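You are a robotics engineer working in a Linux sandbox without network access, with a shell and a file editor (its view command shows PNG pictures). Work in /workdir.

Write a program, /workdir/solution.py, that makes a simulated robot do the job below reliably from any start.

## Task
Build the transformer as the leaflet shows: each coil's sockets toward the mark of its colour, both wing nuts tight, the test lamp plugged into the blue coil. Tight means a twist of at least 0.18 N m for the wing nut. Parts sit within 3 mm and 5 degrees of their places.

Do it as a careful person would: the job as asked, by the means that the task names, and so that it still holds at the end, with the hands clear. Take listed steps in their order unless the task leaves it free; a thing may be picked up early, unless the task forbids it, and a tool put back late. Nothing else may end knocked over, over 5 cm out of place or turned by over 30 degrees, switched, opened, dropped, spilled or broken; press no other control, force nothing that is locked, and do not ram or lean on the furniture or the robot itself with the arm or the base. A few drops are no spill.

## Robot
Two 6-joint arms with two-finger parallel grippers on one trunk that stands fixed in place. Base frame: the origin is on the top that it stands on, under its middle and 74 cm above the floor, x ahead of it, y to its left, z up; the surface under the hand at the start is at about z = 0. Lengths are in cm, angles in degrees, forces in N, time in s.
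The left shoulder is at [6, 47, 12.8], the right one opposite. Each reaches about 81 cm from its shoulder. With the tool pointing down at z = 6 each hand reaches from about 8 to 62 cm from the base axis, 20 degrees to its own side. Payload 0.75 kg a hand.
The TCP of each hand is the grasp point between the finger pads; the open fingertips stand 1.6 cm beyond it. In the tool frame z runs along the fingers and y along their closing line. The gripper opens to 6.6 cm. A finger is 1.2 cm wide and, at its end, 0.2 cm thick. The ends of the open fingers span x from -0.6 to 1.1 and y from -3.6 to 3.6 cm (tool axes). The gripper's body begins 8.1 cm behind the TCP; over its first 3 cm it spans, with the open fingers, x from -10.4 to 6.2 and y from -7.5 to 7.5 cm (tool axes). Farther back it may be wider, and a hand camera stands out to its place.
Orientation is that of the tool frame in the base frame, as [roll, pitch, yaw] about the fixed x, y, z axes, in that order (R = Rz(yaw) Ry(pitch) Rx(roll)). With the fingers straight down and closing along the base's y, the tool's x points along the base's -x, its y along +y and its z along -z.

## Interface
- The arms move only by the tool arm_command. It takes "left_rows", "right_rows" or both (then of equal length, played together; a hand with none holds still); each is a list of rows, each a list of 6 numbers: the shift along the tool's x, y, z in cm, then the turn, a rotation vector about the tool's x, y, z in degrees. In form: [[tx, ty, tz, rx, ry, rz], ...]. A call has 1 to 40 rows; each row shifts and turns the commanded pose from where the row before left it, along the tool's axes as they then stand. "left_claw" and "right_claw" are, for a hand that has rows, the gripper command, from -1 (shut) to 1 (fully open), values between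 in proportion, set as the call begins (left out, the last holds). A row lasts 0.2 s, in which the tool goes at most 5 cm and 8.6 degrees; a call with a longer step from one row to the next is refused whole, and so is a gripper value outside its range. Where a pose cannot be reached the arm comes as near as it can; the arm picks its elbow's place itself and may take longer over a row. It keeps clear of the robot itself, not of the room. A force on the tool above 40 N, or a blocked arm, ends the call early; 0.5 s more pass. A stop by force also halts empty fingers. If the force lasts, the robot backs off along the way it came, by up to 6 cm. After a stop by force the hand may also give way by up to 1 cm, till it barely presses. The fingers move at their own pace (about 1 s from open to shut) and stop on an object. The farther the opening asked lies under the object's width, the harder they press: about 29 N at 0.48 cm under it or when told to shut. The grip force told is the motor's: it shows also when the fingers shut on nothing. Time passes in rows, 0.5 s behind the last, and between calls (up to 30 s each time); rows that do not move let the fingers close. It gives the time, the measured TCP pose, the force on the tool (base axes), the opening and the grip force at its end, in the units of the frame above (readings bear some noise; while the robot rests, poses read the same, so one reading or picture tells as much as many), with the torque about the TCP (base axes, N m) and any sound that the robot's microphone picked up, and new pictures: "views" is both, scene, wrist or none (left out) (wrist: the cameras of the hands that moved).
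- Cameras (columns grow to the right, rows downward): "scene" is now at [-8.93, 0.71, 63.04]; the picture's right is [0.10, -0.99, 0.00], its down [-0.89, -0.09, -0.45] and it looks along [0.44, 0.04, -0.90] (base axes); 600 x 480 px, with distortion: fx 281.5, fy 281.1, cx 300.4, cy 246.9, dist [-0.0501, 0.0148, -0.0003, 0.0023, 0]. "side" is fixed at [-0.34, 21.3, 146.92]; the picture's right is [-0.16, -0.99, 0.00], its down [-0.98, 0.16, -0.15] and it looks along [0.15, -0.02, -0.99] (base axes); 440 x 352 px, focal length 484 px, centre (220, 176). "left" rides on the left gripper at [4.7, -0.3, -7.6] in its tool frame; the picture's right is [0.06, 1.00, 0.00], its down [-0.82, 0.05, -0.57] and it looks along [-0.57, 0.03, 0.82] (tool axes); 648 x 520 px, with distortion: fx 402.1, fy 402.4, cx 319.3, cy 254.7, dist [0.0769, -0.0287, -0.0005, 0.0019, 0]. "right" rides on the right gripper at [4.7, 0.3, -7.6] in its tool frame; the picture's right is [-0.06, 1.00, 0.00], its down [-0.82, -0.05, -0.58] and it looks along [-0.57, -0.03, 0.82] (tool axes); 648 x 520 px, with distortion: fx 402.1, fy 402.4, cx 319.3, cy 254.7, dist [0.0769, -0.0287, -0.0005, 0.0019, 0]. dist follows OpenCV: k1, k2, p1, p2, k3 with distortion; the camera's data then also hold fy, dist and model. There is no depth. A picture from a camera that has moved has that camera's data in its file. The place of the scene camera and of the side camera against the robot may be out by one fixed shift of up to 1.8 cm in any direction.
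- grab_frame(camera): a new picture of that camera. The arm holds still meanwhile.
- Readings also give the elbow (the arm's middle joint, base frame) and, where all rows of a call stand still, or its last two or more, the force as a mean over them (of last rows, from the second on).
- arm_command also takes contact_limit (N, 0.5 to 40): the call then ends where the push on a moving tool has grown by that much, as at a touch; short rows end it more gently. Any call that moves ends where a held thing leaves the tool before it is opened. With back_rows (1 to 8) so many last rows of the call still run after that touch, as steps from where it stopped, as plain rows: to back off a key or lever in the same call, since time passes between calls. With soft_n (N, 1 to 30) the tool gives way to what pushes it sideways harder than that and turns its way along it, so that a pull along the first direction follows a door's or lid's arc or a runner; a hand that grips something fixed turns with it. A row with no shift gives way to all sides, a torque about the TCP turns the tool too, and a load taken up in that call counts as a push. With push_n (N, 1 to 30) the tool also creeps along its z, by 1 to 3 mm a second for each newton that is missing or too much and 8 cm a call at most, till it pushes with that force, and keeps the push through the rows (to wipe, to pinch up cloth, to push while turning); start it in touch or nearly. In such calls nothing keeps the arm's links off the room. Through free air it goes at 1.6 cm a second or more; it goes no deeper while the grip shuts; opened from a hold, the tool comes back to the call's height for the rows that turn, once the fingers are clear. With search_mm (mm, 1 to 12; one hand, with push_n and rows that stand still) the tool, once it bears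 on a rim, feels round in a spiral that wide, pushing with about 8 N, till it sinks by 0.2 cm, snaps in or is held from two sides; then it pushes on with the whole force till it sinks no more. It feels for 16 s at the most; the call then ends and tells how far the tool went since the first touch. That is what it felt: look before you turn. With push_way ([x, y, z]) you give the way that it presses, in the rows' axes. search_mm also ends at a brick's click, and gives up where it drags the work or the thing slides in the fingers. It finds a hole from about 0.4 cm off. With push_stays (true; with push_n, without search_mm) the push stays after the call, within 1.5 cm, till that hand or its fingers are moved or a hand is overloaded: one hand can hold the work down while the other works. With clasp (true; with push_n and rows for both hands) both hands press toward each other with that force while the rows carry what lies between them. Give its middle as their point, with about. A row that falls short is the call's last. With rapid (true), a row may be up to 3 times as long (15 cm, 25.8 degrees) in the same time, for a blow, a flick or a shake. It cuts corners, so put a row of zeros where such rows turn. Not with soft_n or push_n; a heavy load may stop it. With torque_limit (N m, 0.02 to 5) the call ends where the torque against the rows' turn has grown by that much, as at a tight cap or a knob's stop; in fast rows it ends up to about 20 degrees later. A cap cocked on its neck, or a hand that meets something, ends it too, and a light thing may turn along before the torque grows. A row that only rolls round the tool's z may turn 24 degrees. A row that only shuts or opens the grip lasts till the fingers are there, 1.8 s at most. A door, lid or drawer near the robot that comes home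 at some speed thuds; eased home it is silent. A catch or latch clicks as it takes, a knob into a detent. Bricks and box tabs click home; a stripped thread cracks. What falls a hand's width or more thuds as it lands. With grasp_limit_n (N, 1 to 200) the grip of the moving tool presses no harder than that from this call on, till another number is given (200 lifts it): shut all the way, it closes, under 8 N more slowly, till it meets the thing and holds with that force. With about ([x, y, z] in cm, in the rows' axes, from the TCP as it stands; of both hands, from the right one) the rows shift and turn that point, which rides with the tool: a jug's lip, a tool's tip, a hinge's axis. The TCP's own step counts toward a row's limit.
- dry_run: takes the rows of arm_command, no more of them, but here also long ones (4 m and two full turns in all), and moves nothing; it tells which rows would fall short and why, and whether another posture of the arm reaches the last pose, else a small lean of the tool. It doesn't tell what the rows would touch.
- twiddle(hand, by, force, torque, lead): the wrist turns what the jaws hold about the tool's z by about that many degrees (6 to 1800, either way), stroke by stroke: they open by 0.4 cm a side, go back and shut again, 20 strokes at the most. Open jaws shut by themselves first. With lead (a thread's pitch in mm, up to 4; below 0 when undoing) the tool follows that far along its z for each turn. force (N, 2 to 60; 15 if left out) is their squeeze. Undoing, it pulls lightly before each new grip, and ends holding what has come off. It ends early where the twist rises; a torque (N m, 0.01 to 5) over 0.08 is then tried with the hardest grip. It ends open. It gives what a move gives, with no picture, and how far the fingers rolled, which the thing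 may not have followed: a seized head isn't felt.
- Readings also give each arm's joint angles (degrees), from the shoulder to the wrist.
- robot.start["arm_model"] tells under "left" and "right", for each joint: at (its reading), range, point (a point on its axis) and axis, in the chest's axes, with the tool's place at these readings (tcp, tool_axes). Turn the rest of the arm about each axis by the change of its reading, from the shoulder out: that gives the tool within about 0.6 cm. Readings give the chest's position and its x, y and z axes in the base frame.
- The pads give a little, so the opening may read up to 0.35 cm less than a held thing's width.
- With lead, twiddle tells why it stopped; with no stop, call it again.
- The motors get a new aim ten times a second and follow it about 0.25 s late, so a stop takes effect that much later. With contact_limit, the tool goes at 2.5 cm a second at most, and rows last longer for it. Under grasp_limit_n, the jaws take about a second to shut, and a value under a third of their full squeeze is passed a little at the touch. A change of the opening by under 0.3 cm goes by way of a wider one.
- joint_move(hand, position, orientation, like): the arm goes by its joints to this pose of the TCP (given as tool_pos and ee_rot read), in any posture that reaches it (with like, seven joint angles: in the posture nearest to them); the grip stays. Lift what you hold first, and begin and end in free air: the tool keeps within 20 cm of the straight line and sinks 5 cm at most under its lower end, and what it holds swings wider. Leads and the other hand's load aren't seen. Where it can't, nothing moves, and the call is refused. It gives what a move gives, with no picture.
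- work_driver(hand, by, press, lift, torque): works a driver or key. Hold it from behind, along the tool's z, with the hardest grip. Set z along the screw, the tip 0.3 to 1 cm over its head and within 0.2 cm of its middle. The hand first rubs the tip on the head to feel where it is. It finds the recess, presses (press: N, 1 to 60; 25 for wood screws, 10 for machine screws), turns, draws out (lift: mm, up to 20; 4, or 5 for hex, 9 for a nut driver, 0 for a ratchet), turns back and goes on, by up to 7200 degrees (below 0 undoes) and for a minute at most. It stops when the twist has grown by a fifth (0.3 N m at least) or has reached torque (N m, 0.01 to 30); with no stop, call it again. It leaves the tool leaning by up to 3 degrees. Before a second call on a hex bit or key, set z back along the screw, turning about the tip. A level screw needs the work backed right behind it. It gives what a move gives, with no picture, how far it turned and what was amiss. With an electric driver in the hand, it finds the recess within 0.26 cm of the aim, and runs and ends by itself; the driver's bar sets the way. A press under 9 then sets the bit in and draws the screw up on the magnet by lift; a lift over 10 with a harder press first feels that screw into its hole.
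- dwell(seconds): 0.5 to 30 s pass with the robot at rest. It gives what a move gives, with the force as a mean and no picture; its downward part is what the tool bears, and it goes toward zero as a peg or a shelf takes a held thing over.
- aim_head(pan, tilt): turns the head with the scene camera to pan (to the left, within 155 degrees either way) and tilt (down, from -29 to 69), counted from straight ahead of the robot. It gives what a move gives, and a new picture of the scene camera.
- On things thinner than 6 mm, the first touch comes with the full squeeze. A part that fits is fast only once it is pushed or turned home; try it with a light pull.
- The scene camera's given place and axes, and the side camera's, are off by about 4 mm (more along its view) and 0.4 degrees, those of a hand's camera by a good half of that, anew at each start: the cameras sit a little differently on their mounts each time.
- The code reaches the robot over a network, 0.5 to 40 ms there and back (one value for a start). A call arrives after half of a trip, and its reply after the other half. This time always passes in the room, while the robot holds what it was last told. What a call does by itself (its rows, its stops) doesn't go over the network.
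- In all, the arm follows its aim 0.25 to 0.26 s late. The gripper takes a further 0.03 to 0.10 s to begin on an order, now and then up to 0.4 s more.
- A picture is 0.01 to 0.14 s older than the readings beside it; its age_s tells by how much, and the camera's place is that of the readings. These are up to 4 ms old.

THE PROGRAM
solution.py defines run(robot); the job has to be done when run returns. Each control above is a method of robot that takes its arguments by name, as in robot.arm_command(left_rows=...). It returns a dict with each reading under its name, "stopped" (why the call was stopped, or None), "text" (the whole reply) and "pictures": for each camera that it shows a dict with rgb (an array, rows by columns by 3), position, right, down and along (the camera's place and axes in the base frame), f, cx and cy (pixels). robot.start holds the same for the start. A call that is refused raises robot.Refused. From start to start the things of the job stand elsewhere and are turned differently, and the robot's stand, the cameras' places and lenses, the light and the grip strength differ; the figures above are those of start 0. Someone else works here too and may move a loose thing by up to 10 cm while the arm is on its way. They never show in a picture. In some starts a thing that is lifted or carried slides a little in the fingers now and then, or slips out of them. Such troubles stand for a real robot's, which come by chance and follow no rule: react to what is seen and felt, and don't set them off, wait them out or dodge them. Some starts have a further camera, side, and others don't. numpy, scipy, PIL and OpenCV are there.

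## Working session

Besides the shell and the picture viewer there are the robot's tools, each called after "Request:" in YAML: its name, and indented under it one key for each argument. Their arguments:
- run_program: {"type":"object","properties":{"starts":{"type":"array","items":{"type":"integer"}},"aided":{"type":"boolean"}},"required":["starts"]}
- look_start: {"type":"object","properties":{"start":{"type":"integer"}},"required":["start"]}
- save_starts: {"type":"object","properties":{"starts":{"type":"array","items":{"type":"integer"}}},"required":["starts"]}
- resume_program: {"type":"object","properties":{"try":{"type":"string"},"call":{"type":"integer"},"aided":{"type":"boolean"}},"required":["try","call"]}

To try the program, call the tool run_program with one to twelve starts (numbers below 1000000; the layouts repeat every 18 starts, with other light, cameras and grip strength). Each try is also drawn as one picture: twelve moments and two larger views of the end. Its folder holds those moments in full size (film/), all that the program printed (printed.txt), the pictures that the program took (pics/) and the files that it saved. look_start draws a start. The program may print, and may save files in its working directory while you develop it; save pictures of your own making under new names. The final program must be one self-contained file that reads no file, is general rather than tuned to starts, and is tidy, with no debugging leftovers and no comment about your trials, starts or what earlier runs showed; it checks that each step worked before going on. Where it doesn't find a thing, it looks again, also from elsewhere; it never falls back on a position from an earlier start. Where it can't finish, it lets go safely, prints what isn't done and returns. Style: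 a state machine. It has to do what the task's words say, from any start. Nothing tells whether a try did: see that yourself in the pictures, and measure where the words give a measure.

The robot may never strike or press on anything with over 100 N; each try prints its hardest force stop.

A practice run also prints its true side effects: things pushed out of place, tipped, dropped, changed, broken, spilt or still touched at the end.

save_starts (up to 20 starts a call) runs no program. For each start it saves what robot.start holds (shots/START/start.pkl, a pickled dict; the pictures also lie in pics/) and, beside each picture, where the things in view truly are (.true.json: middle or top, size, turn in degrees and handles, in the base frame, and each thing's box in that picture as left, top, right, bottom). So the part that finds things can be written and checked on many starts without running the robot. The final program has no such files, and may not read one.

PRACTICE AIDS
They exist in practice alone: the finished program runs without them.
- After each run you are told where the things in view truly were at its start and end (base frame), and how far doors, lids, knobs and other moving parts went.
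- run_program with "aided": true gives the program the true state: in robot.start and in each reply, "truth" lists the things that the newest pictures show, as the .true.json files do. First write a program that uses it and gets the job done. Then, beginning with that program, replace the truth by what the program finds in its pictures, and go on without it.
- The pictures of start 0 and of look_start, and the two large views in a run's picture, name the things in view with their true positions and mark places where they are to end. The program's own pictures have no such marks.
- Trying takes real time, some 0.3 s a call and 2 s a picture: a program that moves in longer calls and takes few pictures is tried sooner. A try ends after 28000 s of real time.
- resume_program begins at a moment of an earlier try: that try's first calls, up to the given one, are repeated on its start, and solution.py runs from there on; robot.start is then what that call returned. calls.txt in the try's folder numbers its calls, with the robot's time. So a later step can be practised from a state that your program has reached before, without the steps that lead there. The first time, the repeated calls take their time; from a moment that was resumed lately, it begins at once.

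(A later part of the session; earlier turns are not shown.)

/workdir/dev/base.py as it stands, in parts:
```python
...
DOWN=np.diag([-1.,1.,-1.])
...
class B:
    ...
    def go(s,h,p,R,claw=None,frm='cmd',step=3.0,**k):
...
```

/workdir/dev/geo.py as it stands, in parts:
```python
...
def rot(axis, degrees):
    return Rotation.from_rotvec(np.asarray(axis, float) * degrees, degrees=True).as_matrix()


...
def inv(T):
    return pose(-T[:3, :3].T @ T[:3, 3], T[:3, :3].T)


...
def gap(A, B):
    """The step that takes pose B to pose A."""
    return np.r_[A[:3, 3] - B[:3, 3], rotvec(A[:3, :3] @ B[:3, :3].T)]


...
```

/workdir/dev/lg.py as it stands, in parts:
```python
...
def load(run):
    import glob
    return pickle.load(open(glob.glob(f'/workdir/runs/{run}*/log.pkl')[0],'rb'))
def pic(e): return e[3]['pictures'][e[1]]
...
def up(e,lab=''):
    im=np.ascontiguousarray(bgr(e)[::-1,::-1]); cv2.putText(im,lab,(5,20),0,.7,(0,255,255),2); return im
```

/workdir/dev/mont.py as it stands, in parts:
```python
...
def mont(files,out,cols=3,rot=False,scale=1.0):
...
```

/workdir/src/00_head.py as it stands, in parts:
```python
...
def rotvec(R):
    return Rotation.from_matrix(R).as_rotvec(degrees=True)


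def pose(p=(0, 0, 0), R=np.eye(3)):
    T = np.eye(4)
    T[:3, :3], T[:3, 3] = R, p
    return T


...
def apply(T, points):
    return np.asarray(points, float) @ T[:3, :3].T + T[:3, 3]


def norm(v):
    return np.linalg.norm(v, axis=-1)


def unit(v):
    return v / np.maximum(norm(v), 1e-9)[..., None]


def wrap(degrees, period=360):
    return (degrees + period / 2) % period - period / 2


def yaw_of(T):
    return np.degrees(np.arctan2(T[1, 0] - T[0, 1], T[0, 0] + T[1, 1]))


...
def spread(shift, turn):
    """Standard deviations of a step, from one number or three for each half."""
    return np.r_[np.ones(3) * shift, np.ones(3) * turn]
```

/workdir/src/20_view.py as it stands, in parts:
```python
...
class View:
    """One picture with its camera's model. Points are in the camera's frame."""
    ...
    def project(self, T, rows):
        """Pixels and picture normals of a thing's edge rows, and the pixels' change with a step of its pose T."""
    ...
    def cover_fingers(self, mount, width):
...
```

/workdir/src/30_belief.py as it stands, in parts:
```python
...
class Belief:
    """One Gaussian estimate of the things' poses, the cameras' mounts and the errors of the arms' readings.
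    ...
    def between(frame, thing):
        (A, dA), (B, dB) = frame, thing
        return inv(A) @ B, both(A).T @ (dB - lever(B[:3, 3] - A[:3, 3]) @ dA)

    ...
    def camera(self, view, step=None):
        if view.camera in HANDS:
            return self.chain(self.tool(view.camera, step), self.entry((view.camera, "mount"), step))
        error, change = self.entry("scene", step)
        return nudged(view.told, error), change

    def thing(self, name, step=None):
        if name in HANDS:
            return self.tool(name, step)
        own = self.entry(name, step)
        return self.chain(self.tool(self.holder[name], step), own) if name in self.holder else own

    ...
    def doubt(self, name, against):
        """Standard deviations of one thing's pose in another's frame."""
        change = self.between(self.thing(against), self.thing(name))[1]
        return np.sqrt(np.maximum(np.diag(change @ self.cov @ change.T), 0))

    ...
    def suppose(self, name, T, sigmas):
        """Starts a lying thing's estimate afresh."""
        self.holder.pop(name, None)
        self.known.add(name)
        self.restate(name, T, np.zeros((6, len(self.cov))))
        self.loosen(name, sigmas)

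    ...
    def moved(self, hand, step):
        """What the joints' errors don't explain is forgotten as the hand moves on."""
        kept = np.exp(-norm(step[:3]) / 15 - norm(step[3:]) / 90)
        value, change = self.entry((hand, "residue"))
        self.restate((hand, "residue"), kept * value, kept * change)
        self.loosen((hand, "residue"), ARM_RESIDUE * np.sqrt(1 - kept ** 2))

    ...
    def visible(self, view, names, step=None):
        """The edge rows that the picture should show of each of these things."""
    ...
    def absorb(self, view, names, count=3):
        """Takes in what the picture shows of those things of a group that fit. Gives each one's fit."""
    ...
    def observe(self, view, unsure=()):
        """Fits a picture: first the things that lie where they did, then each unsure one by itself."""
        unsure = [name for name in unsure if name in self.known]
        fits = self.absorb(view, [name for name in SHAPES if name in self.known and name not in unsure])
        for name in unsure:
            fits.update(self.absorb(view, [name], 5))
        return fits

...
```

```bash
cd /workdir; cat dev/base.py dev/kin0.py dev/lg.py dev/mont.py dev/e4.py; cat /tmp/f.py
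```

```text
import numpy as np, cv2, pickle
from scipy.spatial.transform import Rotation as Rot
DOWN=np.diag([-1.,1.,-1.])
def Rz(a): return Rot.from_euler('z',a,degrees=True).as_matrix()
def Ry(a): return Rot.from_euler('y',a,degrees=True).as_matrix()
def Rx(a): return Rot.from_euler('x',a,degrees=True).as_matrix()
class B:
    def __init__(s,robot):
        s.r=robot; s.last=robot.start; s.cmd={h:s.pose(h) for h in('left','right')}; s.log=[]
    def pose(s,h):
        return np.array(s.last[h+'_tool_pos'],float),Rot.from_euler('xyz',s.last[h+'_ee_rot'],degrees=True).as_matrix()
    def rows(s,p0,R0,p1,R1,step=3.0,turn=7.0):
        rv=Rot.from_matrix(R0.T@R1).as_rotvec(degrees=True)
        n=int(max(1,np.ceil(np.linalg.norm(p1-p0)/step),np.ceil(np.linalg.norm(rv)/turn)))
        out=[];R=R0
        for i in range(n):
            out.append(list(R.T@(p1-p0)/n)+list(rv/n)); R=R@Rot.from_rotvec(rv/n,degrees=True).as_matrix()
        return [[float(v) for v in r] for r in out]
    def go(s,h,p,R,claw=None,frm='cmd',step=3.0,**k):
        p=np.array(p,float)
        p0,R0=s.cmd[h] if frm=='cmd' else s.pose(h)
        a={h+'_rows':s.rows(p0,R0,p,R,step)}
        if claw is not None: a[h+'_claw']=claw
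        s.last=s.r.arm_command(**a,**k); s.cmd[h]=(p,R)
        q,Q=s.pose(h)
        print(h,'t',s.last['time_s'],'want',p.round(2),'err',(q-p).round(2),Rot.from_matrix(Q@R.T).as_rotvec(degrees=True).round(1),'F',s.last[h+'_contact_force'],s.last[h+'_moment'],'w',s.last[h+'_grip_width'],s.last[h+'_grip_force'],s.last['stopped'],s.last[h+'_joint angles'])
        return s.last
    def snap(s,c,tag=''):
        r=s.r.grab_frame(camera=c); s.log.append((tag,c,dict(s.last),r)); return r
    def save(s):
        pickle.dump(s.log,open('log.pkl','wb'))
from geo import *
class Chain:
    def __init__(s,m,chest=(0,0,12.8)):
        keep=[0,1,3,4,5,6]; s.keep=keep
        s.at=np.array(m['at'])[keep]; s.pt=np.array(m['point'])[keep]+chest; s.ax=unit(np.array(m['axis'])[keep]); s.T=pose(np.array(m['tcp'])+chest,np.array(m['tool_axes']).T)
    def fk(s,q):
        q=np.array(q,float); q=q[s.keep] if len(q)==7 else q
        G=np.eye(4); P=[];A=[]
        for i in range(6):
            P.append(apply(G,s.pt[i]));A.append(G[:3,:3]@s.ax[i]); R=rot(s.ax[i],q[i]-s.at[i]); G=G@pose(s.pt[i]-R@s.pt[i],R)
        T=G@s.T; P=np.array(P);A=np.array(A)
        return T,np.r_[np.radians(np.cross(A,T[:3,3]-P)).T,A.T]
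import pickle,cv2,numpy as np,sys
sys.path.insert(0,'/workdir/dev')
from mont import mont
def load(run):
    import glob
    return pickle.load(open(glob.glob(f'/workdir/runs/{run}*/log.pkl')[0],'rb'))
def pic(e): return e[3]['pictures'][e[1]]
def bgr(e): return np.ascontiguousarray(pic(e)['rgb'][:,:,::-1])
def up(e,lab=''):
    im=np.ascontiguousarray(bgr(e)[::-1,::-1]); cv2.putText(im,lab,(5,20),0,.7,(0,255,255),2); return im
import cv2,sys,numpy as np
def mont(files,out,cols=3,rot=False,scale=1.0):
    ims=[cv2.imread(f) if isinstance(f,str) else f for f in files]
    if rot: ims=[i[::-1,::-1] for i in ims]
    H=max(i.shape[0] for i in ims);W=max(i.shape[1] for i in ims)
    ims=[np.pad(i,((0,H-i.shape[0]),(0,W-i.shape[1]),(0,0))) for i in ims]
    while len(ims)%cols: ims.append(np.zeros_like(ims[0]))
    m=np.vstack([np.hstack(ims[k:k+cols]) for k in range(0,len(ims),cols)])
    if scale!=1: m=cv2.resize(m,None,fx=scale,fy=scale,interpolation=cv2.INTER_CUBIC if scale>1 else cv2.INTER_AREA)
    cv2.imwrite(out,m)
if __name__=='__main__':
    mont(sys.argv[5:],sys.argv[1],int(sys.argv[2]),sys.argv[3]=='r',float(sys.argv[4]))
def tool(rd,h): return pose(rd[h+'_tool_pos'],Rotation.from_euler('xyz',rd[h+'_ee_rot'],degrees=True).as_matrix())
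def run(robot):
    b=B(robot); rec=[]; np.set_printoptions(suppress=True,linewidth=200)
    rng=np.random.default_rng(1)
    ch={h:Chain(robot.start['arm_model'][h]) for h in('left','right')}
    def send(h,T,wait=1):
        p0,R0=b.cmd[h]; rows=b.rows(p0,R0,T[:3,3],T[:3,:3])+[[0]*6]*wait
        b.last=robot.arm_command(**{h+'_rows':rows}); b.cmd[h]=(T[:3,3].copy(),T[:3,:3].copy())
    for h,ps in(('left',[[27,20,18],[26,3,19]]),('right',[[26,-6,19]])):
        edge=np.array([[.15,.45,.2,.3,.3,.25],[-.15,-.6,-.45,-.25,-.25,-.25]])
        def step(G):
            T=tool(b.last,h); J=ch[h].fk(b.last[h+'_joint angles'])[1]; dq=np.linalg.solve(J,gap(G,T)); lead=np.linalg.solve(J,gap(pose(*b.cmd[h]),T))
            arm=np.linalg.norm(J[:3],axis=0)+0.05
            act=np.abs(dq)*arm>0.012
            want=np.where(act,dq+np.where(dq>0,np.maximum(edge[0],lead),np.minimum(edge[1],lead)),lead)
            send(h,nudged(T,J@want))
            T2=tool(b.last,h); mv=np.linalg.solve(J,gap(T2,T)); l2=want-mv
            for j in range(6):
                if act[j] and mv[j]*np.sign(dq[j])*arm[j]>0.02:
                    k=int(dq[j]<0); edge[k,j]=min(edge[k,j],0.5*(edge[k,j]+l2[j]),key=lambda v:0) if 0 else 0.5*edge[k,j]+0.5*(l2[j]-np.sign(dq[j])*0.07)
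            e=gap(G,T2); print('  e',e.round(2),'dq',dq.round(2),'mv',mv.round(2),'lead',l2.round(2))
            return e
        for p in ps:
            G=pose(p,DOWN); send(h,G)
            for k in range(3):
                print(h,'goal',G[:3,3])
                for i in range(10):
                    e=step(G)
                    if np.linalg.norm(e[:2])<0.03 and abs(e[2])<.08 and np.abs(e[3:]).max()<.3: break
                if k==1:
                    print('descend')
                    for i in range(6): G=shifted(G,[0,0,-.3]); step(G)
                G=nudged(G,rng.normal(size=6)*[.15,.15,.15,.5,.5,.5])
        send(h,pose([28,25 if h=='left' else -25,22],DOWN))
import sys,time,pickle,json; sys.path.insert(0,'/workdir/dev')
from mont import mont
exec(''.join(open(f'/workdir/src/{f}.py').read() for f in('00_head','10_shapes','20_view','30_belief')))
np.set_printoptions(suppress=True,linewidth=200)
class A: pass
for s in map(int,sys.argv[1:]):
    st=pickle.load(open(f'/workdir/shots/{s}/start.pkl','rb')); arms={}
    for h in HANDS:
        a=arms[h]=A(); a.reading=pose(st[h+'_tool_pos'],Rotation.from_euler('xyz',st[h+'_ee_rot'],degrees=True).as_matrix()); a.jacobian=np.eye(6)*.1; a.width=6.6
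    b=Belief(arms,{h:inv(arms[h].reading)@View(h,st['pictures'][h]).told for h in HANDS}); v=View('scene',st['pictures']['scene'])
    print('start',s)
    for n,z in(('stand',2.8),('board',1),('red coil',1),('blue coil',1),('clamp bar',1.8),('core',1),('yoke',1),('lamp',2.65),('first nut',1),('second nut',1)):
        t=time.time(); c=b.search(v,n,z,(29,0),(18,18) if n in('stand','board') else (18,36),4); out=[]
        for sc,T in c:
            b.suppose(n,T,spread([.3,.3,.01],[.01,.01,4])); step,_,f=b.refine(v,[n],b.still,(2,1.5,1,1)); out.append((sc,f.get(n,(0,0))[0],b.thing(n,step)[0]))
        print(' ',n,round(time.time()-t,1),[(round(float(a),2),round(float(q),2),T[:2,3].round(1).tolist(),round(yaw_of(T))) for a,q,T in out])
        b.suppose(n,max(out,key=lambda o:o[0]+o[1])[2],spread([.3,.3,.01],[.01,.01,4]))
```

View /workdir/start0/pics/000_scene.png

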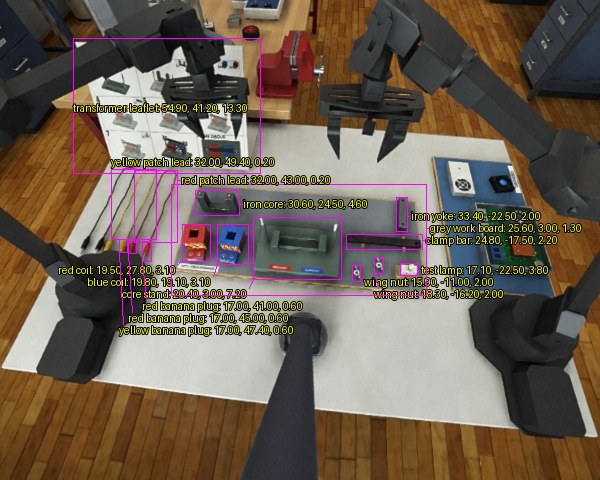

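```bash
cd /workdir; mkdir -p /tmp/v; cat > /tmp/a.py <<'E'
import sys; sys.path.insert(0,'/workdir/dev')
from lg import *
L=load('003')
for i,e in enumerate(L):
    if i<16 or i>50: print(i,e[0],e[1],e[2][e[1]+'_tool_pos'] if e[1]!='scene' else '',e[2][e[1]+'_ee_rot'] if e[1]!='scene' else '',e[2].get(e[1]+'_grip_width'))
mont([up(L[i],str(i)) for i in (0,3,6,52,55,58)],'/tmp/v/a.png',3,False,0.8)
st=pickle.load(open('/workdir/shots/2/start.pkl','rb'))
print(st.keys()); print(st['arm_model']); print(st['text'])
print(L[0][3].get('truth'))
E
python /tmp/a.py; cat runs/003_start4/calls.txt | head -20
```

```text
0 stand left [16.95, 5.36, 15.99] [179.6, 24.9, 179.8] 6.6
1 stand left [17.24, -1.74, 15.9] [179.8, 25.7, -179.9] 6.6
2 stand left [17.14, -2.06, 9.6] [-179.6, 25.4, -179.6] 6.6
3 stand left [18.93, 4.83, 10.52] [179.3, 25.3, 179.9] 6.6
4 stand left [25.9, 6.23, 18.08] [-180.0, 0.4, 179.9] 6.6
5 stand left [25.93, 8.73, 17.54] [-180.0, -0.8, 100.0] 6.6
6 stand left [27.07, 11.94, 14.74] [-179.8, 24.4, 89.6] 6.6
7 coil left [27.18, 24.63, 13.07] [179.8, 15.5, 89.9] 6.6
8 coil left [25.1, 28.9, 8.15] [179.8, 25.2, 89.4] 6.6
9 core left [34.66, 27.88, 8.11] [180.0, 25.6, 90.1] 6.6
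10 core left [32.77, 19.78, 12.13] [-179.9, 9.3, -179.8] 6.6
11 coil left [19.27, 13.86, 10.39] [-179.6, 0.6, 180.0] 6.6
12 coil left [16.08, 13.74, 5.51] [-179.0, 30.0, -179.3] 6.6
13 coil left [16.18, 21.73, 5.07] [179.8, 30.6, -179.7] 6.6
14 coil left [21.88, 22.89, 11.09] [-179.9, 0.4, 180.0] 6.6
15 s left [21.96, 18.31, 13.99] [-179.8, 0.2, -179.9] 6.6
51 nuts right [17.1, -16.11, 5.28] [179.9, 30.2, 179.8] 6.6
52 nuts right [19.07, -14.02, 5.6] [179.3, 30.3, 120.4] 6.6
53 nuts right [20.97, -16.11, 6.03] [-179.9, -19.5, -180.0] 6.6
54 lamp right [18.18, -27.38, 6.05] [179.9, 30.1, 179.8] 6.6
55 lamp right [21.91, -27.59, 9.04] [179.6, -19.3, -179.8] 6.6
56 lamp right [22.07, -29.89, 9.03] [180.0, 9.9, -100.1] 6.6
57 bar right [29.8, -24.1, 9.02] [-180.0, 0.7, -90.3] 6.6
58 yoke right [37.6, -27.96, 7.08] [179.7, 0.2, -89.9] 6.6
59 stand right [26.83, -10.09, 17.05] [-179.9, 0.0, -89.6] 6.6
60 stand right [26.15, -9.92, 16.6] [-179.6, 0.0, -179.7] 6.6
61 stand right [25.92, -2.22, 17.92] [-180.0, 0.2, -179.6] 6.6
62 hand left [30.0, 13.91, 20.55] [178.9, 50.4, 89.2] 6.6
63 hand left [30.01, 13.93, 20.4] [179.3, 50.4, 89.3] 6.6
64 hand left [30.0, 13.95, 20.33] [179.4, 50.4, 89.5] 6.6
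dict_keys(['stopped', 'text', 'time_s', 'left_tool_pos', 'left_ee_rot', 'left_contact_force', 'left_moment', 'left_grip_width', 'left_grip_force', 'left_joint angles', 'left_elbow', 'right_tool_pos', 'right_ee_rot', 'right_contact_force', 'right_moment', 'right_grip_width', 'right_grip_force', 'right_joint angles', 'right_elbow', 'chest position', 'chest axes', 'head pan, tilt', 'pictures', 'arm_model'])
{'left': {'at': [53.73, 26.08, 0.0, 53.37, 0.05, 101.57, 53.37], 'range': [[-175.0, 175.0], [-104.0, 70.0], [0.0, 0.0], [2.0, 178.0], [-175.0, 175.0], [-105.0, 126.0], [-175.0, 175.0]], 'point': [[6.0, 47.0, -4.8], [6.0, 47.0, 0.0], [6.0, 47.0, 0.0], [16.97, 32.05, 24.33], [28.6, 16.2, 27.99], [34.41, 8.28, 29.83], [34.3, 8.42, 19.35]], 'axis': [[0.0, 0.0, -1.0], [0.8062, 0.5916, 0.0], [0.0, 0.0, 0.0], [0.8062, 0.5916, 0.0], [-0.5816, 0.7926, -0.1832], [0.8063, 0.5915, -0.0009], [0.0112, -0.0137, 0.9998]], 'slides': [False, False, False, False, False, False, False], 'tcp': [34.2, 8.55, 9.85], 'tool_axes': [[-0.9999, 0.0055, 0.0105], [0.0057, 0.9999, 0.0137], [-0.0104, 0.0137, -0.9999]]}, 'right': {'at': [49.57, 2.58, 0.0, 76.96, 0.01, 101.24, 49.37], 'range': [[-175.0, 175.0], [-104.0, 70.0], [0.0, 0.0], [2.0, 178.0], [-175.0, 175.0], [-105.0, 126.0], [-175.0, 175.0]], 'point': [[6.0, -47.0, -4.8], [6.0, -47.0, 0.0], [6.0, -47.0, 0.0], [10.73, -41.44, 29.71], [23.49, -26.47, 33.34], [29.87, -18.99, 35.15], [29.77, -19.1, 24.68]], 'axis': [[0.0, 0.0, 1.0], [-0.7611, 0.6486, 0.0], [0.0, 0.0, 0.0], [-0.7611, 0.6486, 0.0], [0.6378, 0.7485, 0.1816], [-0.7612, 0.6485, 0.0002], [-0.009, -0.0102, -0.9999]], 'slides': [False, False, False, False, False, False, False], 'tcp': [29.7, -19.19, 15.18], 'tool_axes': [[-1.0, -0.0027, 0.0082], [-0.0028, 0.9999, -0.0102], [-0.0082, -0.0102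, -0.9999]]}}
time_s: 0.0
left_tool_pos: [34.21, 8.54, 22.66]
left_ee_rot: [179.2, -0.6, 179.7]
left_contact_force: [0.3, 0.6, 0.4]
left_moment: [0.01, -0.04, -0.01]
left_grip_width: 6.59
left_grip_force: 0.1
left_joint angles: [53.7, 26.1, 0.0, 53.4, 0.1, 101.6, 53.4]
left_elbow: [17.02, 32.0, 37.11]
right_tool_pos: [29.68, -19.21, 27.98]
right_ee_rot: [-179.4, -0.5, -179.9]
right_contact_force: [-0.1, -0.6, 0.0]
right_moment: [0.02, -0.01, -0.01]
right_grip_width: 6.59
right_grip_force: 0.0
right_joint angles: [49.6, 2.6, 0.0, 77.0, 0.0, 101.2, 49.4]
right_elbow: [10.71, -41.4, 42.5]
chest position: [-0.0, 0.01, 12.8]
chest axes: [[1.0, -0.0004, 0.0], [0.0004, 1.0, 0.0], [0.0, 0.0, 1.0]]
head pan, tilt: [-17.3, 63.9]
[{'name': 'iron core', 'centre': [35.6, 19.5, 4.6], 'size': [9.4, 2.0, 7.2], 'yaw': -90.0, 'tilt': 0, 'foot_top_z': [1.0, 8.2]}, {'name': 'red coil', 'centre': [24.5, 22.8, 3.1], 'size': [5.2, 7.9, 4.2], 'yaw': -82.0, 'tilt': 0, 'foot_top_z': [1.0, 5.2]}, {'name': 'blue coil', 'centre': [24.8, 14.1, 3.1], 'size': [5.2, 7.9, 4.2], 'yaw': -96.0, 'tilt': 0, 'foot_top_z': [1.0, 5.2]}, {'name': 'iron yoke', 'centre': [38.4, -27.5, 2.0], 'size': [9.4, 2.0, 2.0], 'yaw': -4.0, 'tilt': 0, 'foot_top_z': [1.0, 3.0]}, {'name': 'clamp bar', 'centre': [29.8, -22.5, 2.2], 'size': [18.0, 2.0, 0.8], 'yaw': -90.0, 'tilt': 0, 'foot_top_z': [1.8, 2.6]}, {'name': 'wing nut', 'centre': [20.9, -16.0, 2.0], 'size': [3.4, 1.6, 2.0], 'yaw': -160.0, 'tilt': 0, 'foot_top_z': [1.0, 3.0]}, {'name': 'wing nut', 'centre': [23.3, -21.2, 2.0], 'size': [3.4, 1.6, 2.0], 'yaw': -160.0, 'tilt': 0, 'foot_top_z': [1.0, 3.0]}, {'name': 'test lamp', 'centre': [22.1, -27.5, 3.8], 'size': [3.6, 1.7, 4.9], 'yaw': -90.0, 'tilt': 0, 'foot_top_z': [1.3, 6.2]}, {'name': 'core stand', 'centre': [25.3, -2.0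, 7.2], 'size': [20.0, 12.5, 12.4], 'yaw': -90.0, 'tilt': 0, 'foot_top_z': [1.0, 13.4]}, {'name': 'grey work board', 'centre': [30.6, -2.0, 1.3], 'size': [60.0, 26.0, 2.6], 'yaw': -90.0, 'tilt': 0, 'foot_top_z': [0.0, 2.6]}, {'name': 'knurled nut', 'centre': [21.9, -44.5, 1.7], 'size': [2.5, 2.5, 1.4], 'yaw': 180.0, 'tilt': 0, 'foot_top_z': [1.0, 2.4]}, {'name': 'repair board', 'centre': [40.1, -50.5, 0.5], 'size': [42.0, 24.0, 1.0], 'yaw': 0.0, 'tilt': 0, 'foot_top_z': [0.0, 1.0]}, {'name': 'class computer', 'centre': [34.1, -54.0, 3.7], 'size': [18.0, 15.0, 5.4], 'yaw': 0.0, 'tilt': 0, 'foot_top_z': [1.0, 6.4]}, {'name': 'red banana plug', 'centre': [22.0, 36.0, 0.6], 'size': [1.2, 1.2, 5.4], 'yaw': 94.0, 'tilt': 90, 'foot_top_z': [0.0, 1.2]}, {'name': 'air duct', 'centre': [52.3, -45.0, 1.7], 'size': [11.3, 5.7, 1.4], 'yaw': 0.0, 'tilt': 0, 'foot_top_z': [1.0, 2.4]}, {'name': 'red banana plug', 'centre': [22.0, 40.0, 0.6], 'size': [1.2, 1.2, 5.4], 'yaw': 117.0, 'tilt': 90, 'foot_top_z': [0.0, 1.2]}]
1 1.4 s arm_command
2 2.9 s arm_command
3 4.2 s arm_command
4 4.2 s grab_frame
5 5.4 s arm_command
6 5.4 s grab_frame
7 6.5 s arm_command
8 6.5 s grab_frame
9 7.7 s arm_command
10 7.7 s grab_frame
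11 9.0 s arm_command
12 10.2 s arm_command
13 10.2 s grab_frame
14 13.1 s arm_command
15 13.1 s grab_frame
16 14.5 s arm_command
17 14.5 s grab_frame
18 16.0 s arm_command
19 16.0 s grab_frame
20 17.2 s arm_command
```

View /tmp/v/a.png

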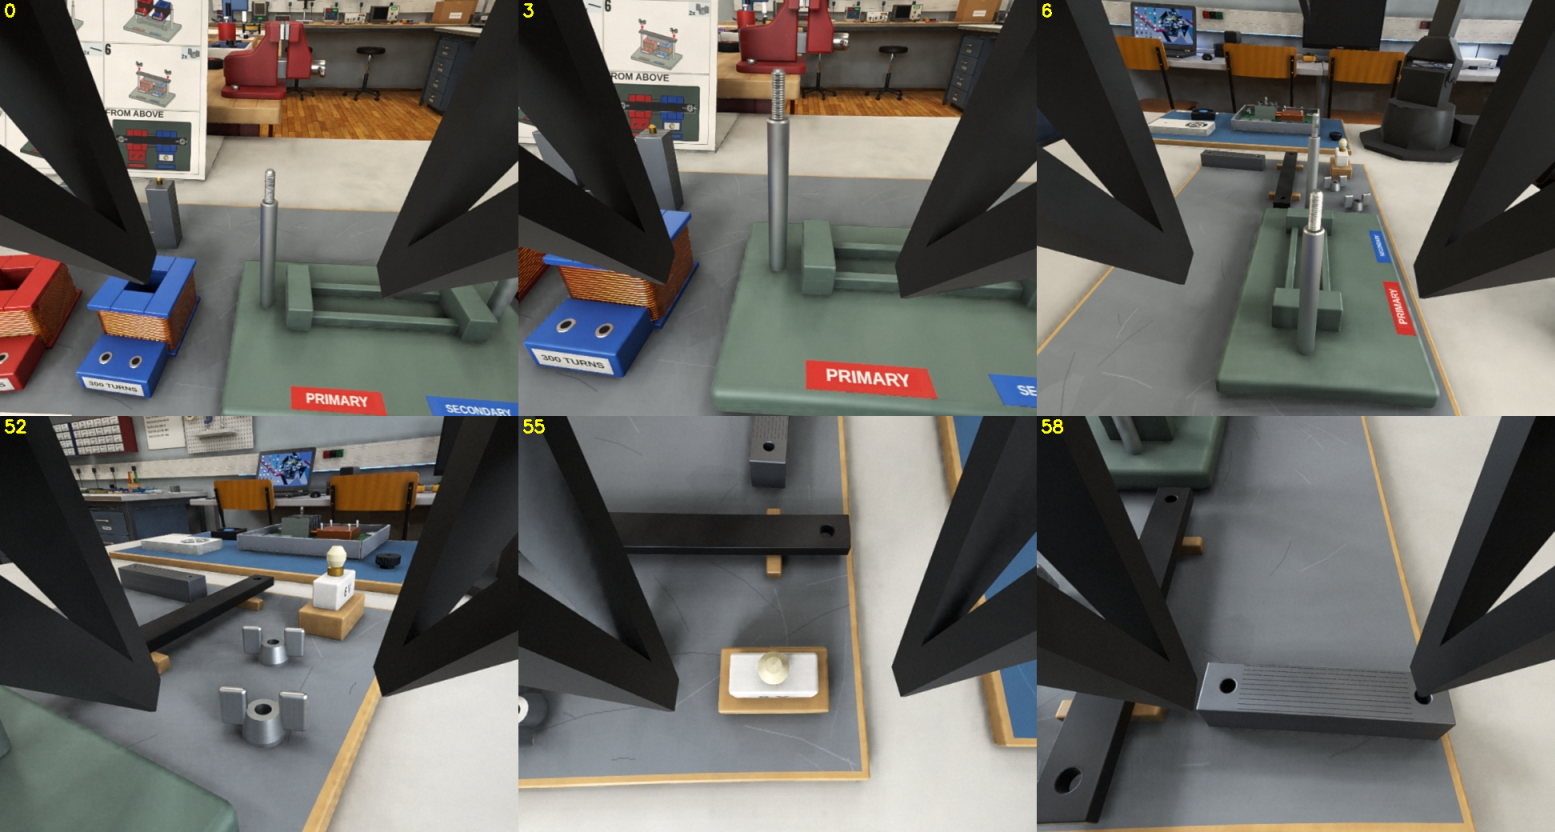

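```bash
cd /workdir; cat > src/40_arm.py <<'E'
# ---------------------------------------------------------------------------------------------- arms

JOINTS = [0, 1, 3, 4, 5, 6]
FRICTION_LEAD = np.array([[0.15, 0.45, 0.2, 0.3, 0.3, 0.25], [-0.15, -0.6, -0.45, -0.25, -0.25, -0.25]])
STILL = [0.0] * 6
FULL_OPENING = 6.6


def hand_pose(p, yaw, lean=(0, 0, 0)):
    return pose(p, rot(lean) @ rot(Z, yaw) @ DOWN)


class Arm:
    """One arm's kinematics, its last readings, and the pose that it is commanded to."""

    def __init__(self, hand, start):
        model, chest = start["arm_model"][hand], pose(start["chest position"], np.transpose(start["chest axes"]))
        self.hand, self.side = hand, 1 if hand == "left" else -1
        self.zero, self.limits = np.array(model["at"])[JOINTS], np.array(model["range"])[JOINTS].T
        self.points = apply(chest, model["point"])[JOINTS]
        self.axes = unit(np.array(model["axis"])[JOINTS]) @ chest[:3, :3].T
        self.tip = chest @ pose(model["tcp"], rot(rotvec(np.transpose(model["tool_axes"]))))
        self.read(start)
        self.command, self.friction = self.reading, FRICTION_LEAD.copy()

    def read(self, reply):
        position, angles, joints, self.width, self.grip, force, moment = (reply[f"{self.hand}_{key}"] for key in (
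            "tool_pos", "ee_rot", "joint angles", "grip_width", "grip_force", "contact_force", "moment"))
        self.reading = pose(position, Rotation.from_euler("xyz", angles, degrees=True).as_matrix())
        self.joints, self.force, self.moment = np.array(joints)[JOINTS], np.array(force), np.array(moment)
        self.jacobian = self.forward(self.joints)[1]

    def forward(self, joints):
        """The tool's pose and its step for a degree of each joint."""
        G, points, axes = np.eye(4), [], []
        for point, axis, angle in zip(self.points, self.axes, joints - self.zero):
            points.append(apply(G, point))
            axes.append(G[:3, :3] @ axis)
            R = rot(axis, angle)
            G = G @ pose(point - R @ point, R)
        T = G @ self.tip
        return T, np.r_[np.radians(np.cross(axes, T[:3, 3] - points)).T, np.transpose(axes)]

    def lean_and_yaw(self, T):
        """A tool's attitude, with the yaw counted in the range that the last joint can reach."""
        axis = np.cross(-Z, T[:3, 2])
        lean = unit(axis) * np.degrees(np.arctan2(norm(axis), -T[2, 2]))
        outward = T[:2, 3] - self.points[0, :2]
        middle = np.degrees(np.arctan2(outward[1], outward[0]))
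        return lean, middle + wrap(yaw_of(rot(-lean) @ T[:3, :3] @ DOWN) - middle)

    def solve(self, T):
        """The joint angles for a pose, or None if it is out of easy reach."""
        outward = T[:2, 3] - self.points[0, :2]
        swing = -self.side * np.degrees(np.arctan2(outward[1], outward[0]))
        joints = np.array([swing, 10, 75, 0, 95, swing + self.side * self.lean_and_yaw(T)[1]])
        for _ in range(25):
            here, jacobian = self.forward(joints)
            step = np.linalg.solve(jacobian.T @ jacobian + 1e-4 * np.eye(6), jacobian.T @ gap(T, here))
            joints = joints + step * min(1, 30 / max(np.abs(step).max(), 1e-9))
            if np.abs(step).max() < 0.05:
                room = np.minimum(joints - self.limits[0], self.limits[1] - joints)
                return joints if (room > [5, 5, 18, 5, 5, 8]).all() and joints[4] > 15 else None
        return None

    def line(self, A, B, stride):
        """Poses from A (left out) to B, as far apart as a row may go."""
        (lean0, yaw0), (lean1, yaw1) = self.lean_and_yaw(A), self.lean_and_yaw(B)
        turn = np.hypot(norm(lean1 - lean0), yaw1 - yaw0)
        count = int(max(norm(B[:3, 3] - A[:3, 3]) / stride, turn / 7.5)) + 1
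        return [hand_pose(A[:3, 3] + t * (B[:3, 3] - A[:3, 3]), yaw0 + t * (yaw1 - yaw0), lean0 + t * (lean1 - lean0))
                for t in np.arange(1, count + 1) / count]

    def rows(self, poses):
        """The rows that take the command through these poses."""
        steps = [inv(A) @ B for A, B in zip([self.command] + poses, poses)]
        self.command = poses[-1]
        return [np.r_[T[:3, 3], rotvec(T[:3, :3])].tolist() for T in steps]

    def lead(self):
        """By how much the command is ahead of each joint."""
        return np.linalg.solve(self.jacobian, gap(self.command, self.reading))
E
cat > dev/dbg.py <<'E'
def overlay(b,view,names=None,label=''):
    im=cv2.resize(np.ascontiguousarray(np.uint8(view.image)[:,:,::-1]),None,fx=2,fy=2,interpolation=cv2.INTER_CUBIC)
    names=list(b.known)+([view.camera] if view.camera in HANDS else []) if names is None else names
    cam=b.camera(view)
    for n,rows in b.visible(view,names).items():
        px,nr,_=view.project(b.between(cam,b.thing(n))[0],rows)
        for p,q in zip(px,nr):
            t=q[::-1]*[1,-1]; a,c=(p+.25-t*1.2)*2*16,(p+.25+t*1.2)*2*16
            cv2.line(im,tuple(int(v) for v in a),tuple(int(v) for v in c),(0,255,255) if n in b.holder else (0,255,0),1,cv2.LINE_AA,4)
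    if view.camera in HANDS: im=np.ascontiguousarray(im[::-1,::-1])
    cv2.putText(im,label,(5,30),0,.9,(255,0,255),2)
    return im
def ps(T): return '(%.2f %.2f %.2f | %.1f %.1f %.1f)'%(*T[:3,3],*Rotation.from_matrix(T[:3,:3]).as_euler('xyz',degrees=True))
E
cat > /tmp/a.py <<'E'
import sys,time,pickle; sys.path.insert(0,'/workdir/dev')
from lg import load,pic
from mont import mont
import glob
exec(''.join(open(f).read() for f in sorted(glob.glob('/workdir/src/[0-4]*.py'))+['/workdir/dev/dbg.py']))
np.set_printoptions(suppress=True,linewidth=200,precision=2)
st=pickle.load(open('/workdir/shots/4/start.pkl','rb'))
arms={h:Arm(h,st) for h in HANDS}
mounts={h:inv(arms[h].reading)@View(h,st['pictures'][h]).told for h in HANDS}
b=Belief(arms,mounts)
for h in HANDS:
    v=View(h,st['pictures'][h]); t=time.time(); print(h,b.absorb(v,[h]),time.time()-t,ps(b.value[h,'mount']),ps(mounts[h]))
T0=dict([('stand',(26.6,-2,2.8,0)),('board',(30.6,-2,1,0)),('core',(35.6,19.5,1,0)),('red coil',(25.8,23,1,8)),('blue coil',(26.1,14,1,-6)),('yoke',(38.4,-27.5,1,86)),('clamp bar',(29.8,-22.5,1.8,0)),('first nut',(20.9,-16,1,110)),('second nut',(23.3,-21.2,1,110)),('lamp',(22.1,-27.5,2.65,0))])
v=View('scene',st['pictures']['scene'])
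for n,(x,y,z,yaw) in T0.items(): b.suppose(n,pose([x,y,z],rot(Z,yaw)),spread([1,1,.03],[.1,.1,4]))
t=time.time(); print(b.observe(v),time.time()-t)
ims=[overlay(b,v)]
L=load('003')
for i in [4,5,10,11,14,15,0,1,2,3,6,7,8,9,12,13,59,60,61,57,58,55,53,51,52,54,56]:
    e=L[i]; h=e[1]
    for k in HANDS:
        old=arms[k].reading; arms[k].read(e[2]); b.moved(k,gap(arms[k].reading,old))
    v=View(h,pic(e)); d=gap(v.told@inv(mounts[h]),arms[h].reading); arms[h].reading=v.told@inv(mounts[h])
    t=time.time(); v.cover_fingers(b.value[h,'mount'],arms[h].width); f=b.observe(v)
    print(i,round(time.time()-t,1),d,{k:(round(float(a),2),int(w)) for k,(a,w) in f.items()})
    ims.append(overlay(b,v,label=str(i))); cv2.imwrite(f'/tmp/v/o{i}.png',ims[-1])
for n in T0: print(n,ps(b[n]),T0[n],b.doubt(n,'stand'))
for k in b.value:
    if b.value[k].ndim==1: print(k,b.value[k])
mont(ims[:6],'/tmp/v/a.png',3,False,0.5)
E
python /tmp/a.py
```

```text
left {'left': (np.float64(0.9839745516126807), np.float64(66.0))} 0.14419960975646973 (4.31 -0.22 -7.17 | -35.1 0.2 86.5) (4.65 -0.27 -7.56 | -35.1 -0.0 86.6)
right {'right': (np.float64(0.9779543067092327), np.float64(67.0))} 0.08873510360717773 (4.49 0.48 -7.42 | -35.2 -0.0 93.7) (4.76 0.23 -7.59 | -35.1 0.0 93.4)
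{'stand': (np.float64(0.7320124500595019), np.float64(334.29)), 'board': (np.float64(0.800253581073554), np.float64(128.10000000000002)), 'red coil': (np.float64(0.7275836457418303), np.float64(176.8)), 'blue coil': (np.float64(0.7464176783769084), np.float64(176.8)), 'clamp bar': (np.float64(0.6744341284134671), np.float64(104.5)), 'core': (np.float64(0.778913589200349), np.float64(125.6)), 'yoke': (np.float64(0.7423870618416307), np.float64(96.0)), 'lamp': (np.float64(0.9405624836928358), np.float64(37.99999999999999)), 'first nut': (np.float64(0.5622897428496261), np.float64(81.85)), 'second nut': (np.float64(0.6147358192738636), np.float64(80.15))} 0.4443190097808838
4 0.5 [ 0.   -0.01 -0.03  0.08 -0.05  0.03] {'stand': (0.69, 158), 'board': (0.81, 23), 'red coil': (0.85, 28), 'blue coil': (0.89, 72), 'core': (0.92, 31)}
5 0.3 [ 0.02  0.07 -0.03  0.01 -0.01  0.02] {'stand': (0.79, 338), 'board': (0.83, 55), 'blue coil': (0.91, 13), 'clamp bar': (0.86, 88), 'yoke': (0.84, 96), 'lamp': (0.8, 23), 'first nut': (0.69, 79), 'second nut': (0.62, 81)}
10 0.1 [-0.02 -0.   -0.    0.05 -0.01  0.04] {'board': (0.88, 21), 'core': (0.76, 112)}
11 0.2 [-0.03  0.02 -0.03 -0.03  0.02  0.02] {'stand': (0.53, 25), 'board': (0.82, 41), 'red coil': (0.82, 47), 'blue coil': (0.86, 176), 'core': (0.76, 108)}
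14 0.2 [-0.03  0.02  0.01  0.    0.02  0.02] {'board': (0.84, 31), 'red coil': (0.88, 166), 'blue coil': (0.84, 112), 'core': (0.82, 118)}
15 0.1 [ 0.01 -0.   -0.03  0.06  0.03 -0.02] {'stand': (0.35, 2), 'board': (0.81, 30), 'red coil': (0.88, 148), 'blue coil': (0.85, 148), 'core': (0.81, 111)}
0 0.2 [ 0.05  0.01 -0.02  0.03 -0.12  0.07] {'stand': (0.78, 218), 'board': (0.71, 20), 'red coil': (0.82, 56), 'blue coil': (0.82, 156), 'core': (0.85, 52)}
1 0.1 [-0.01 -0.01  0.   -0.03  0.01  0.01] {'stand': (0.78, 227), 'board': (0.74, 22), 'blue coil': (0.83, 86), 'clamp bar': (0.78, 13), 'first nut': (0.53, 9)}
2 0.0 [-0.01  0.02 -0.04  0.02 -0.04 -0.04] {'stand': (0.68, 284), 'board': (0.83, 36), 'blue coil': (0.71, 7)}
3 0.1 [-0.01  0.01 -0.03  0.06 -0.06  0.01] {'stand': (0.73, 192), 'board': (0.77, 20), 'red coil': (0.88, 3), 'blue coil': (0.79, 127), 'core': (0.96, 38)}
6 0.3 [ 0.02  0.04 -0.04 -0.04 -0.03  0.02] {'stand': (0.76, 324), 'board': (0.86, 50), 'clamp bar': (0.8, 87), 'yoke': (0.68, 96), 'lamp': (0.89, 13), 'first nut': (0.68, 77), 'second nut': (0.68, 82)}
7 0.1 [ 0.04  0.08 -0.04  0.01  0.03 -0.01] {'stand': (0.77, 309), 'board': (0.82, 65), 'red coil': (0.85, 119), 'blue coil': (0.87, 146), 'clamp bar': (0.84, 87), 'core': (0.71, 86), 'yoke': (0.64, 96), 'lamp': (0.83, 13), 'first nut': (0.68, 70), 'second nut': (0.66, 80)}
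8 0.1 [ 0.    0.1  -0.01  0.    0.02  0.07] {'stand': (0.65, 246), 'board': (0.75, 65), 'red coil': (0.83, 142), 'blue coil': (0.79, 136), 'clamp bar': (0.47, 31), 'core': (0.84, 31), 'yoke': (0.55, 93), 'lamp': (0.82, 12), 'first nut': (0.68, 54), 'second nut': (0.63, 69)}
9 0.1 [ 0.01  0.05 -0.03 -0.02 -0.01  0.02] {'stand': (0.7, 282), 'board': (0.81, 49), 'red coil': (0.77, 10), 'blue coil': (0.86, 38), 'clamp bar': (0.49, 34), 'core': (0.68, 96), 'yoke': (0.6, 83), 'lamp': (0.8, 20), 'first nut': (0.67, 11), 'second nut': (0.79, 14)}
12 0.2 [-0.01  0.04 -0.03  0.06 -0.1  -0.  ] {'stand': (0.74, 22), 'board': (0.74, 20), 'red coil': (0.73, 33), 'blue coil': (0.82, 175), 'core': (0.81, 71)}
13 0.0 [-0.01  0.02 -0.01  0.02  0.01 -0.02] {'board': (0.79, 22), 'red coil': (0.84, 165), 'blue coil': (0.76, 35), 'core': (0.79, 74)}
59 0.3 [-0.05  0.01 -0.01  0.02 -0.04 -0.01] {'stand': (0.81, 316), 'board': (0.76, 55), 'red coil': (0.84, 140), 'blue coil': (0.85, 128), 'core': (0.82, 112)}
60 0.2 [ 0.03 -0.01  0.01 -0.06  0.04 -0.02] {'stand': (0.69, 151), 'board': (0.79, 21), 'clamp bar': (0.77, 69), 'second nut': (0.59, 23)}
61 0.2 [ 0.01  0.01  0.04 -0.04 -0.   -0.06] {'stand': (0.77, 179), 'board': (0.78, 21), 'blue coil': (0.86, 15), 'clamp bar': (0.75, 20)}
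57 0.2 [-0.08  0.02 -0.01 -0.01 -0.03 -0.05] {'stand': (0.81, 173), 'board': (0.74, 17), 'clamp bar': (0.82, 69), 'yoke': (0.74, 38), 'lamp': (0.9, 12), 'first nut': (0.51, 6)}
58 0.2 [-0.09  0.02  0.01  0.04 -0.   -0.  ] {'stand': (0.87, 12), 'board': (0.8, 24), 'clamp bar': (0.73, 72), 'yoke': (0.84, 73)}
55 0.2 [ 0.01 -0.    0.01 -0.01  0.05  0.03] {'board': (0.83, 28), 'clamp bar': (0.85, 62), 'yoke': (0.8, 42), 'lamp': (0.88, 21), 'first nut': (0.39, 13)}
53 0.2 [ 0.03  0.02  0.   -0.01  0.09 -0.05] {'stand': (0.62, 17), 'board': (0.88, 15), 'clamp bar': (0.83, 57), 'first nut': (0.71, 46), 'second nut': (0.64, 44)}
51 0.2 [ 0.02 -0.    0.04 -0.03 -0.04 -0.03] {'stand': (0.79, 39), 'board': (0.88, 30), 'clamp bar': (0.93, 58), 'yoke': (0.73, 57), 'first nut': (0.78, 65), 'second nut': (0.71, 38)}
52 0.2 [ 0.   -0.06  0.03  0.02  0.04 -0.1 ] {'board': (0.71, 15), 'clamp bar': (0.89, 66), 'yoke': (0.71, 85), 'lamp': (0.84, 36), 'first nut': (0.66, 79), 'second nut': (0.72, 79)}
54 0.2 [ 0.03  0.    0.04 -0.01  0.01 -0.02] {'board': (0.82, 34), 'clamp bar': (0.91, 56), 'yoke': (0.79, 78), 'lamp': (0.92, 32)}
56 0.1 [-0.07  0.03  0.03 -0.   -0.08 -0.07] {'stand': (0.81, 225), 'board': (0.77, 81), 'red coil': (0.82, 22), 'blue coil': (0.53, 72), 'clamp bar': (0.8, 90), 'core': (0.67, 19), 'yoke': (0.86, 4), 'lamp': (0.9, 31), 'first nut': (0.72, 81), 'second nut': (0.78, 78)}
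stand (26.44 -2.18 2.79 | -0.0 -0.1 -0.2) (26.6, -2, 2.8, 0) [0. 0. 0. 0. 0. 0.]
board (30.46 -2.17 1.02 | 0.0 -0.1 -0.2) (30.6, -2, 1, 0) [0.01 0.01 0.01 0.04 0.05 0.04]
core (35.54 19.32 1.02 | 0.0 -0.0 -0.2) (35.6, 19.5, 1, 0) [0.01 0.01 0.02 0.06 0.07 0.07]
red coil (25.73 22.87 1.00 | 0.0 -0.1 7.9) (25.8, 23, 1, 8) [0.01 0.01 0.02 0.08 0.07 0.08]
blue coil (26.00 13.85 1.00 | -0.0 -0.1 -6.2) (26.1, 14, 1, -6) [0.01 0.01 0.01 0.07 0.07 0.07]
yoke (38.15 -27.71 1.00 | -0.1 -0.0 85.8) (38.4, -27.5, 1, 86) [0.02 0.02 0.02 0.1  0.08 0.1 ]
clamp bar (29.57 -22.69 1.80 | -0.0 -0.1 -0.2) (29.8, -22.5, 1.8, 0) [0.01 0.01 0.01 0.06 0.1  0.06]
first nut (20.69 -16.16 0.98 | -0.0 0.1 109.5) (20.9, -16, 1, 110) [0.01 0.01 0.01 0.1  0.1  0.24]
second nut (23.07 -21.37 0.99 | -0.0 0.0 109.9) (23.3, -21.2, 1, 110) [0.01 0.01 0.01 0.1  0.11 0.4 ]
lamp (21.82 -27.67 2.66 | 0.0 0.0 -0.2) (22.1, -27.5, 2.65, 0) [0.02 0.01 0.02 0.1  0.11 0.26]
scene [ 0.4  -0.81  0.84  0.34  0.3  -0.19]
('left', 'joints') [-0.42 -0.38  0.03  1.79  0.1  -1.46]
('left', 'residue') [-0.   -0.   -0.   -0.02  0.01  0.  ]
('right', 'joints') [ 0.13 -0.55  0.56 -1.01  0.06 -2.08]
('right', 'residue') [ 0.01 -0.01 -0.05  0.06  0.16  0.07]
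```

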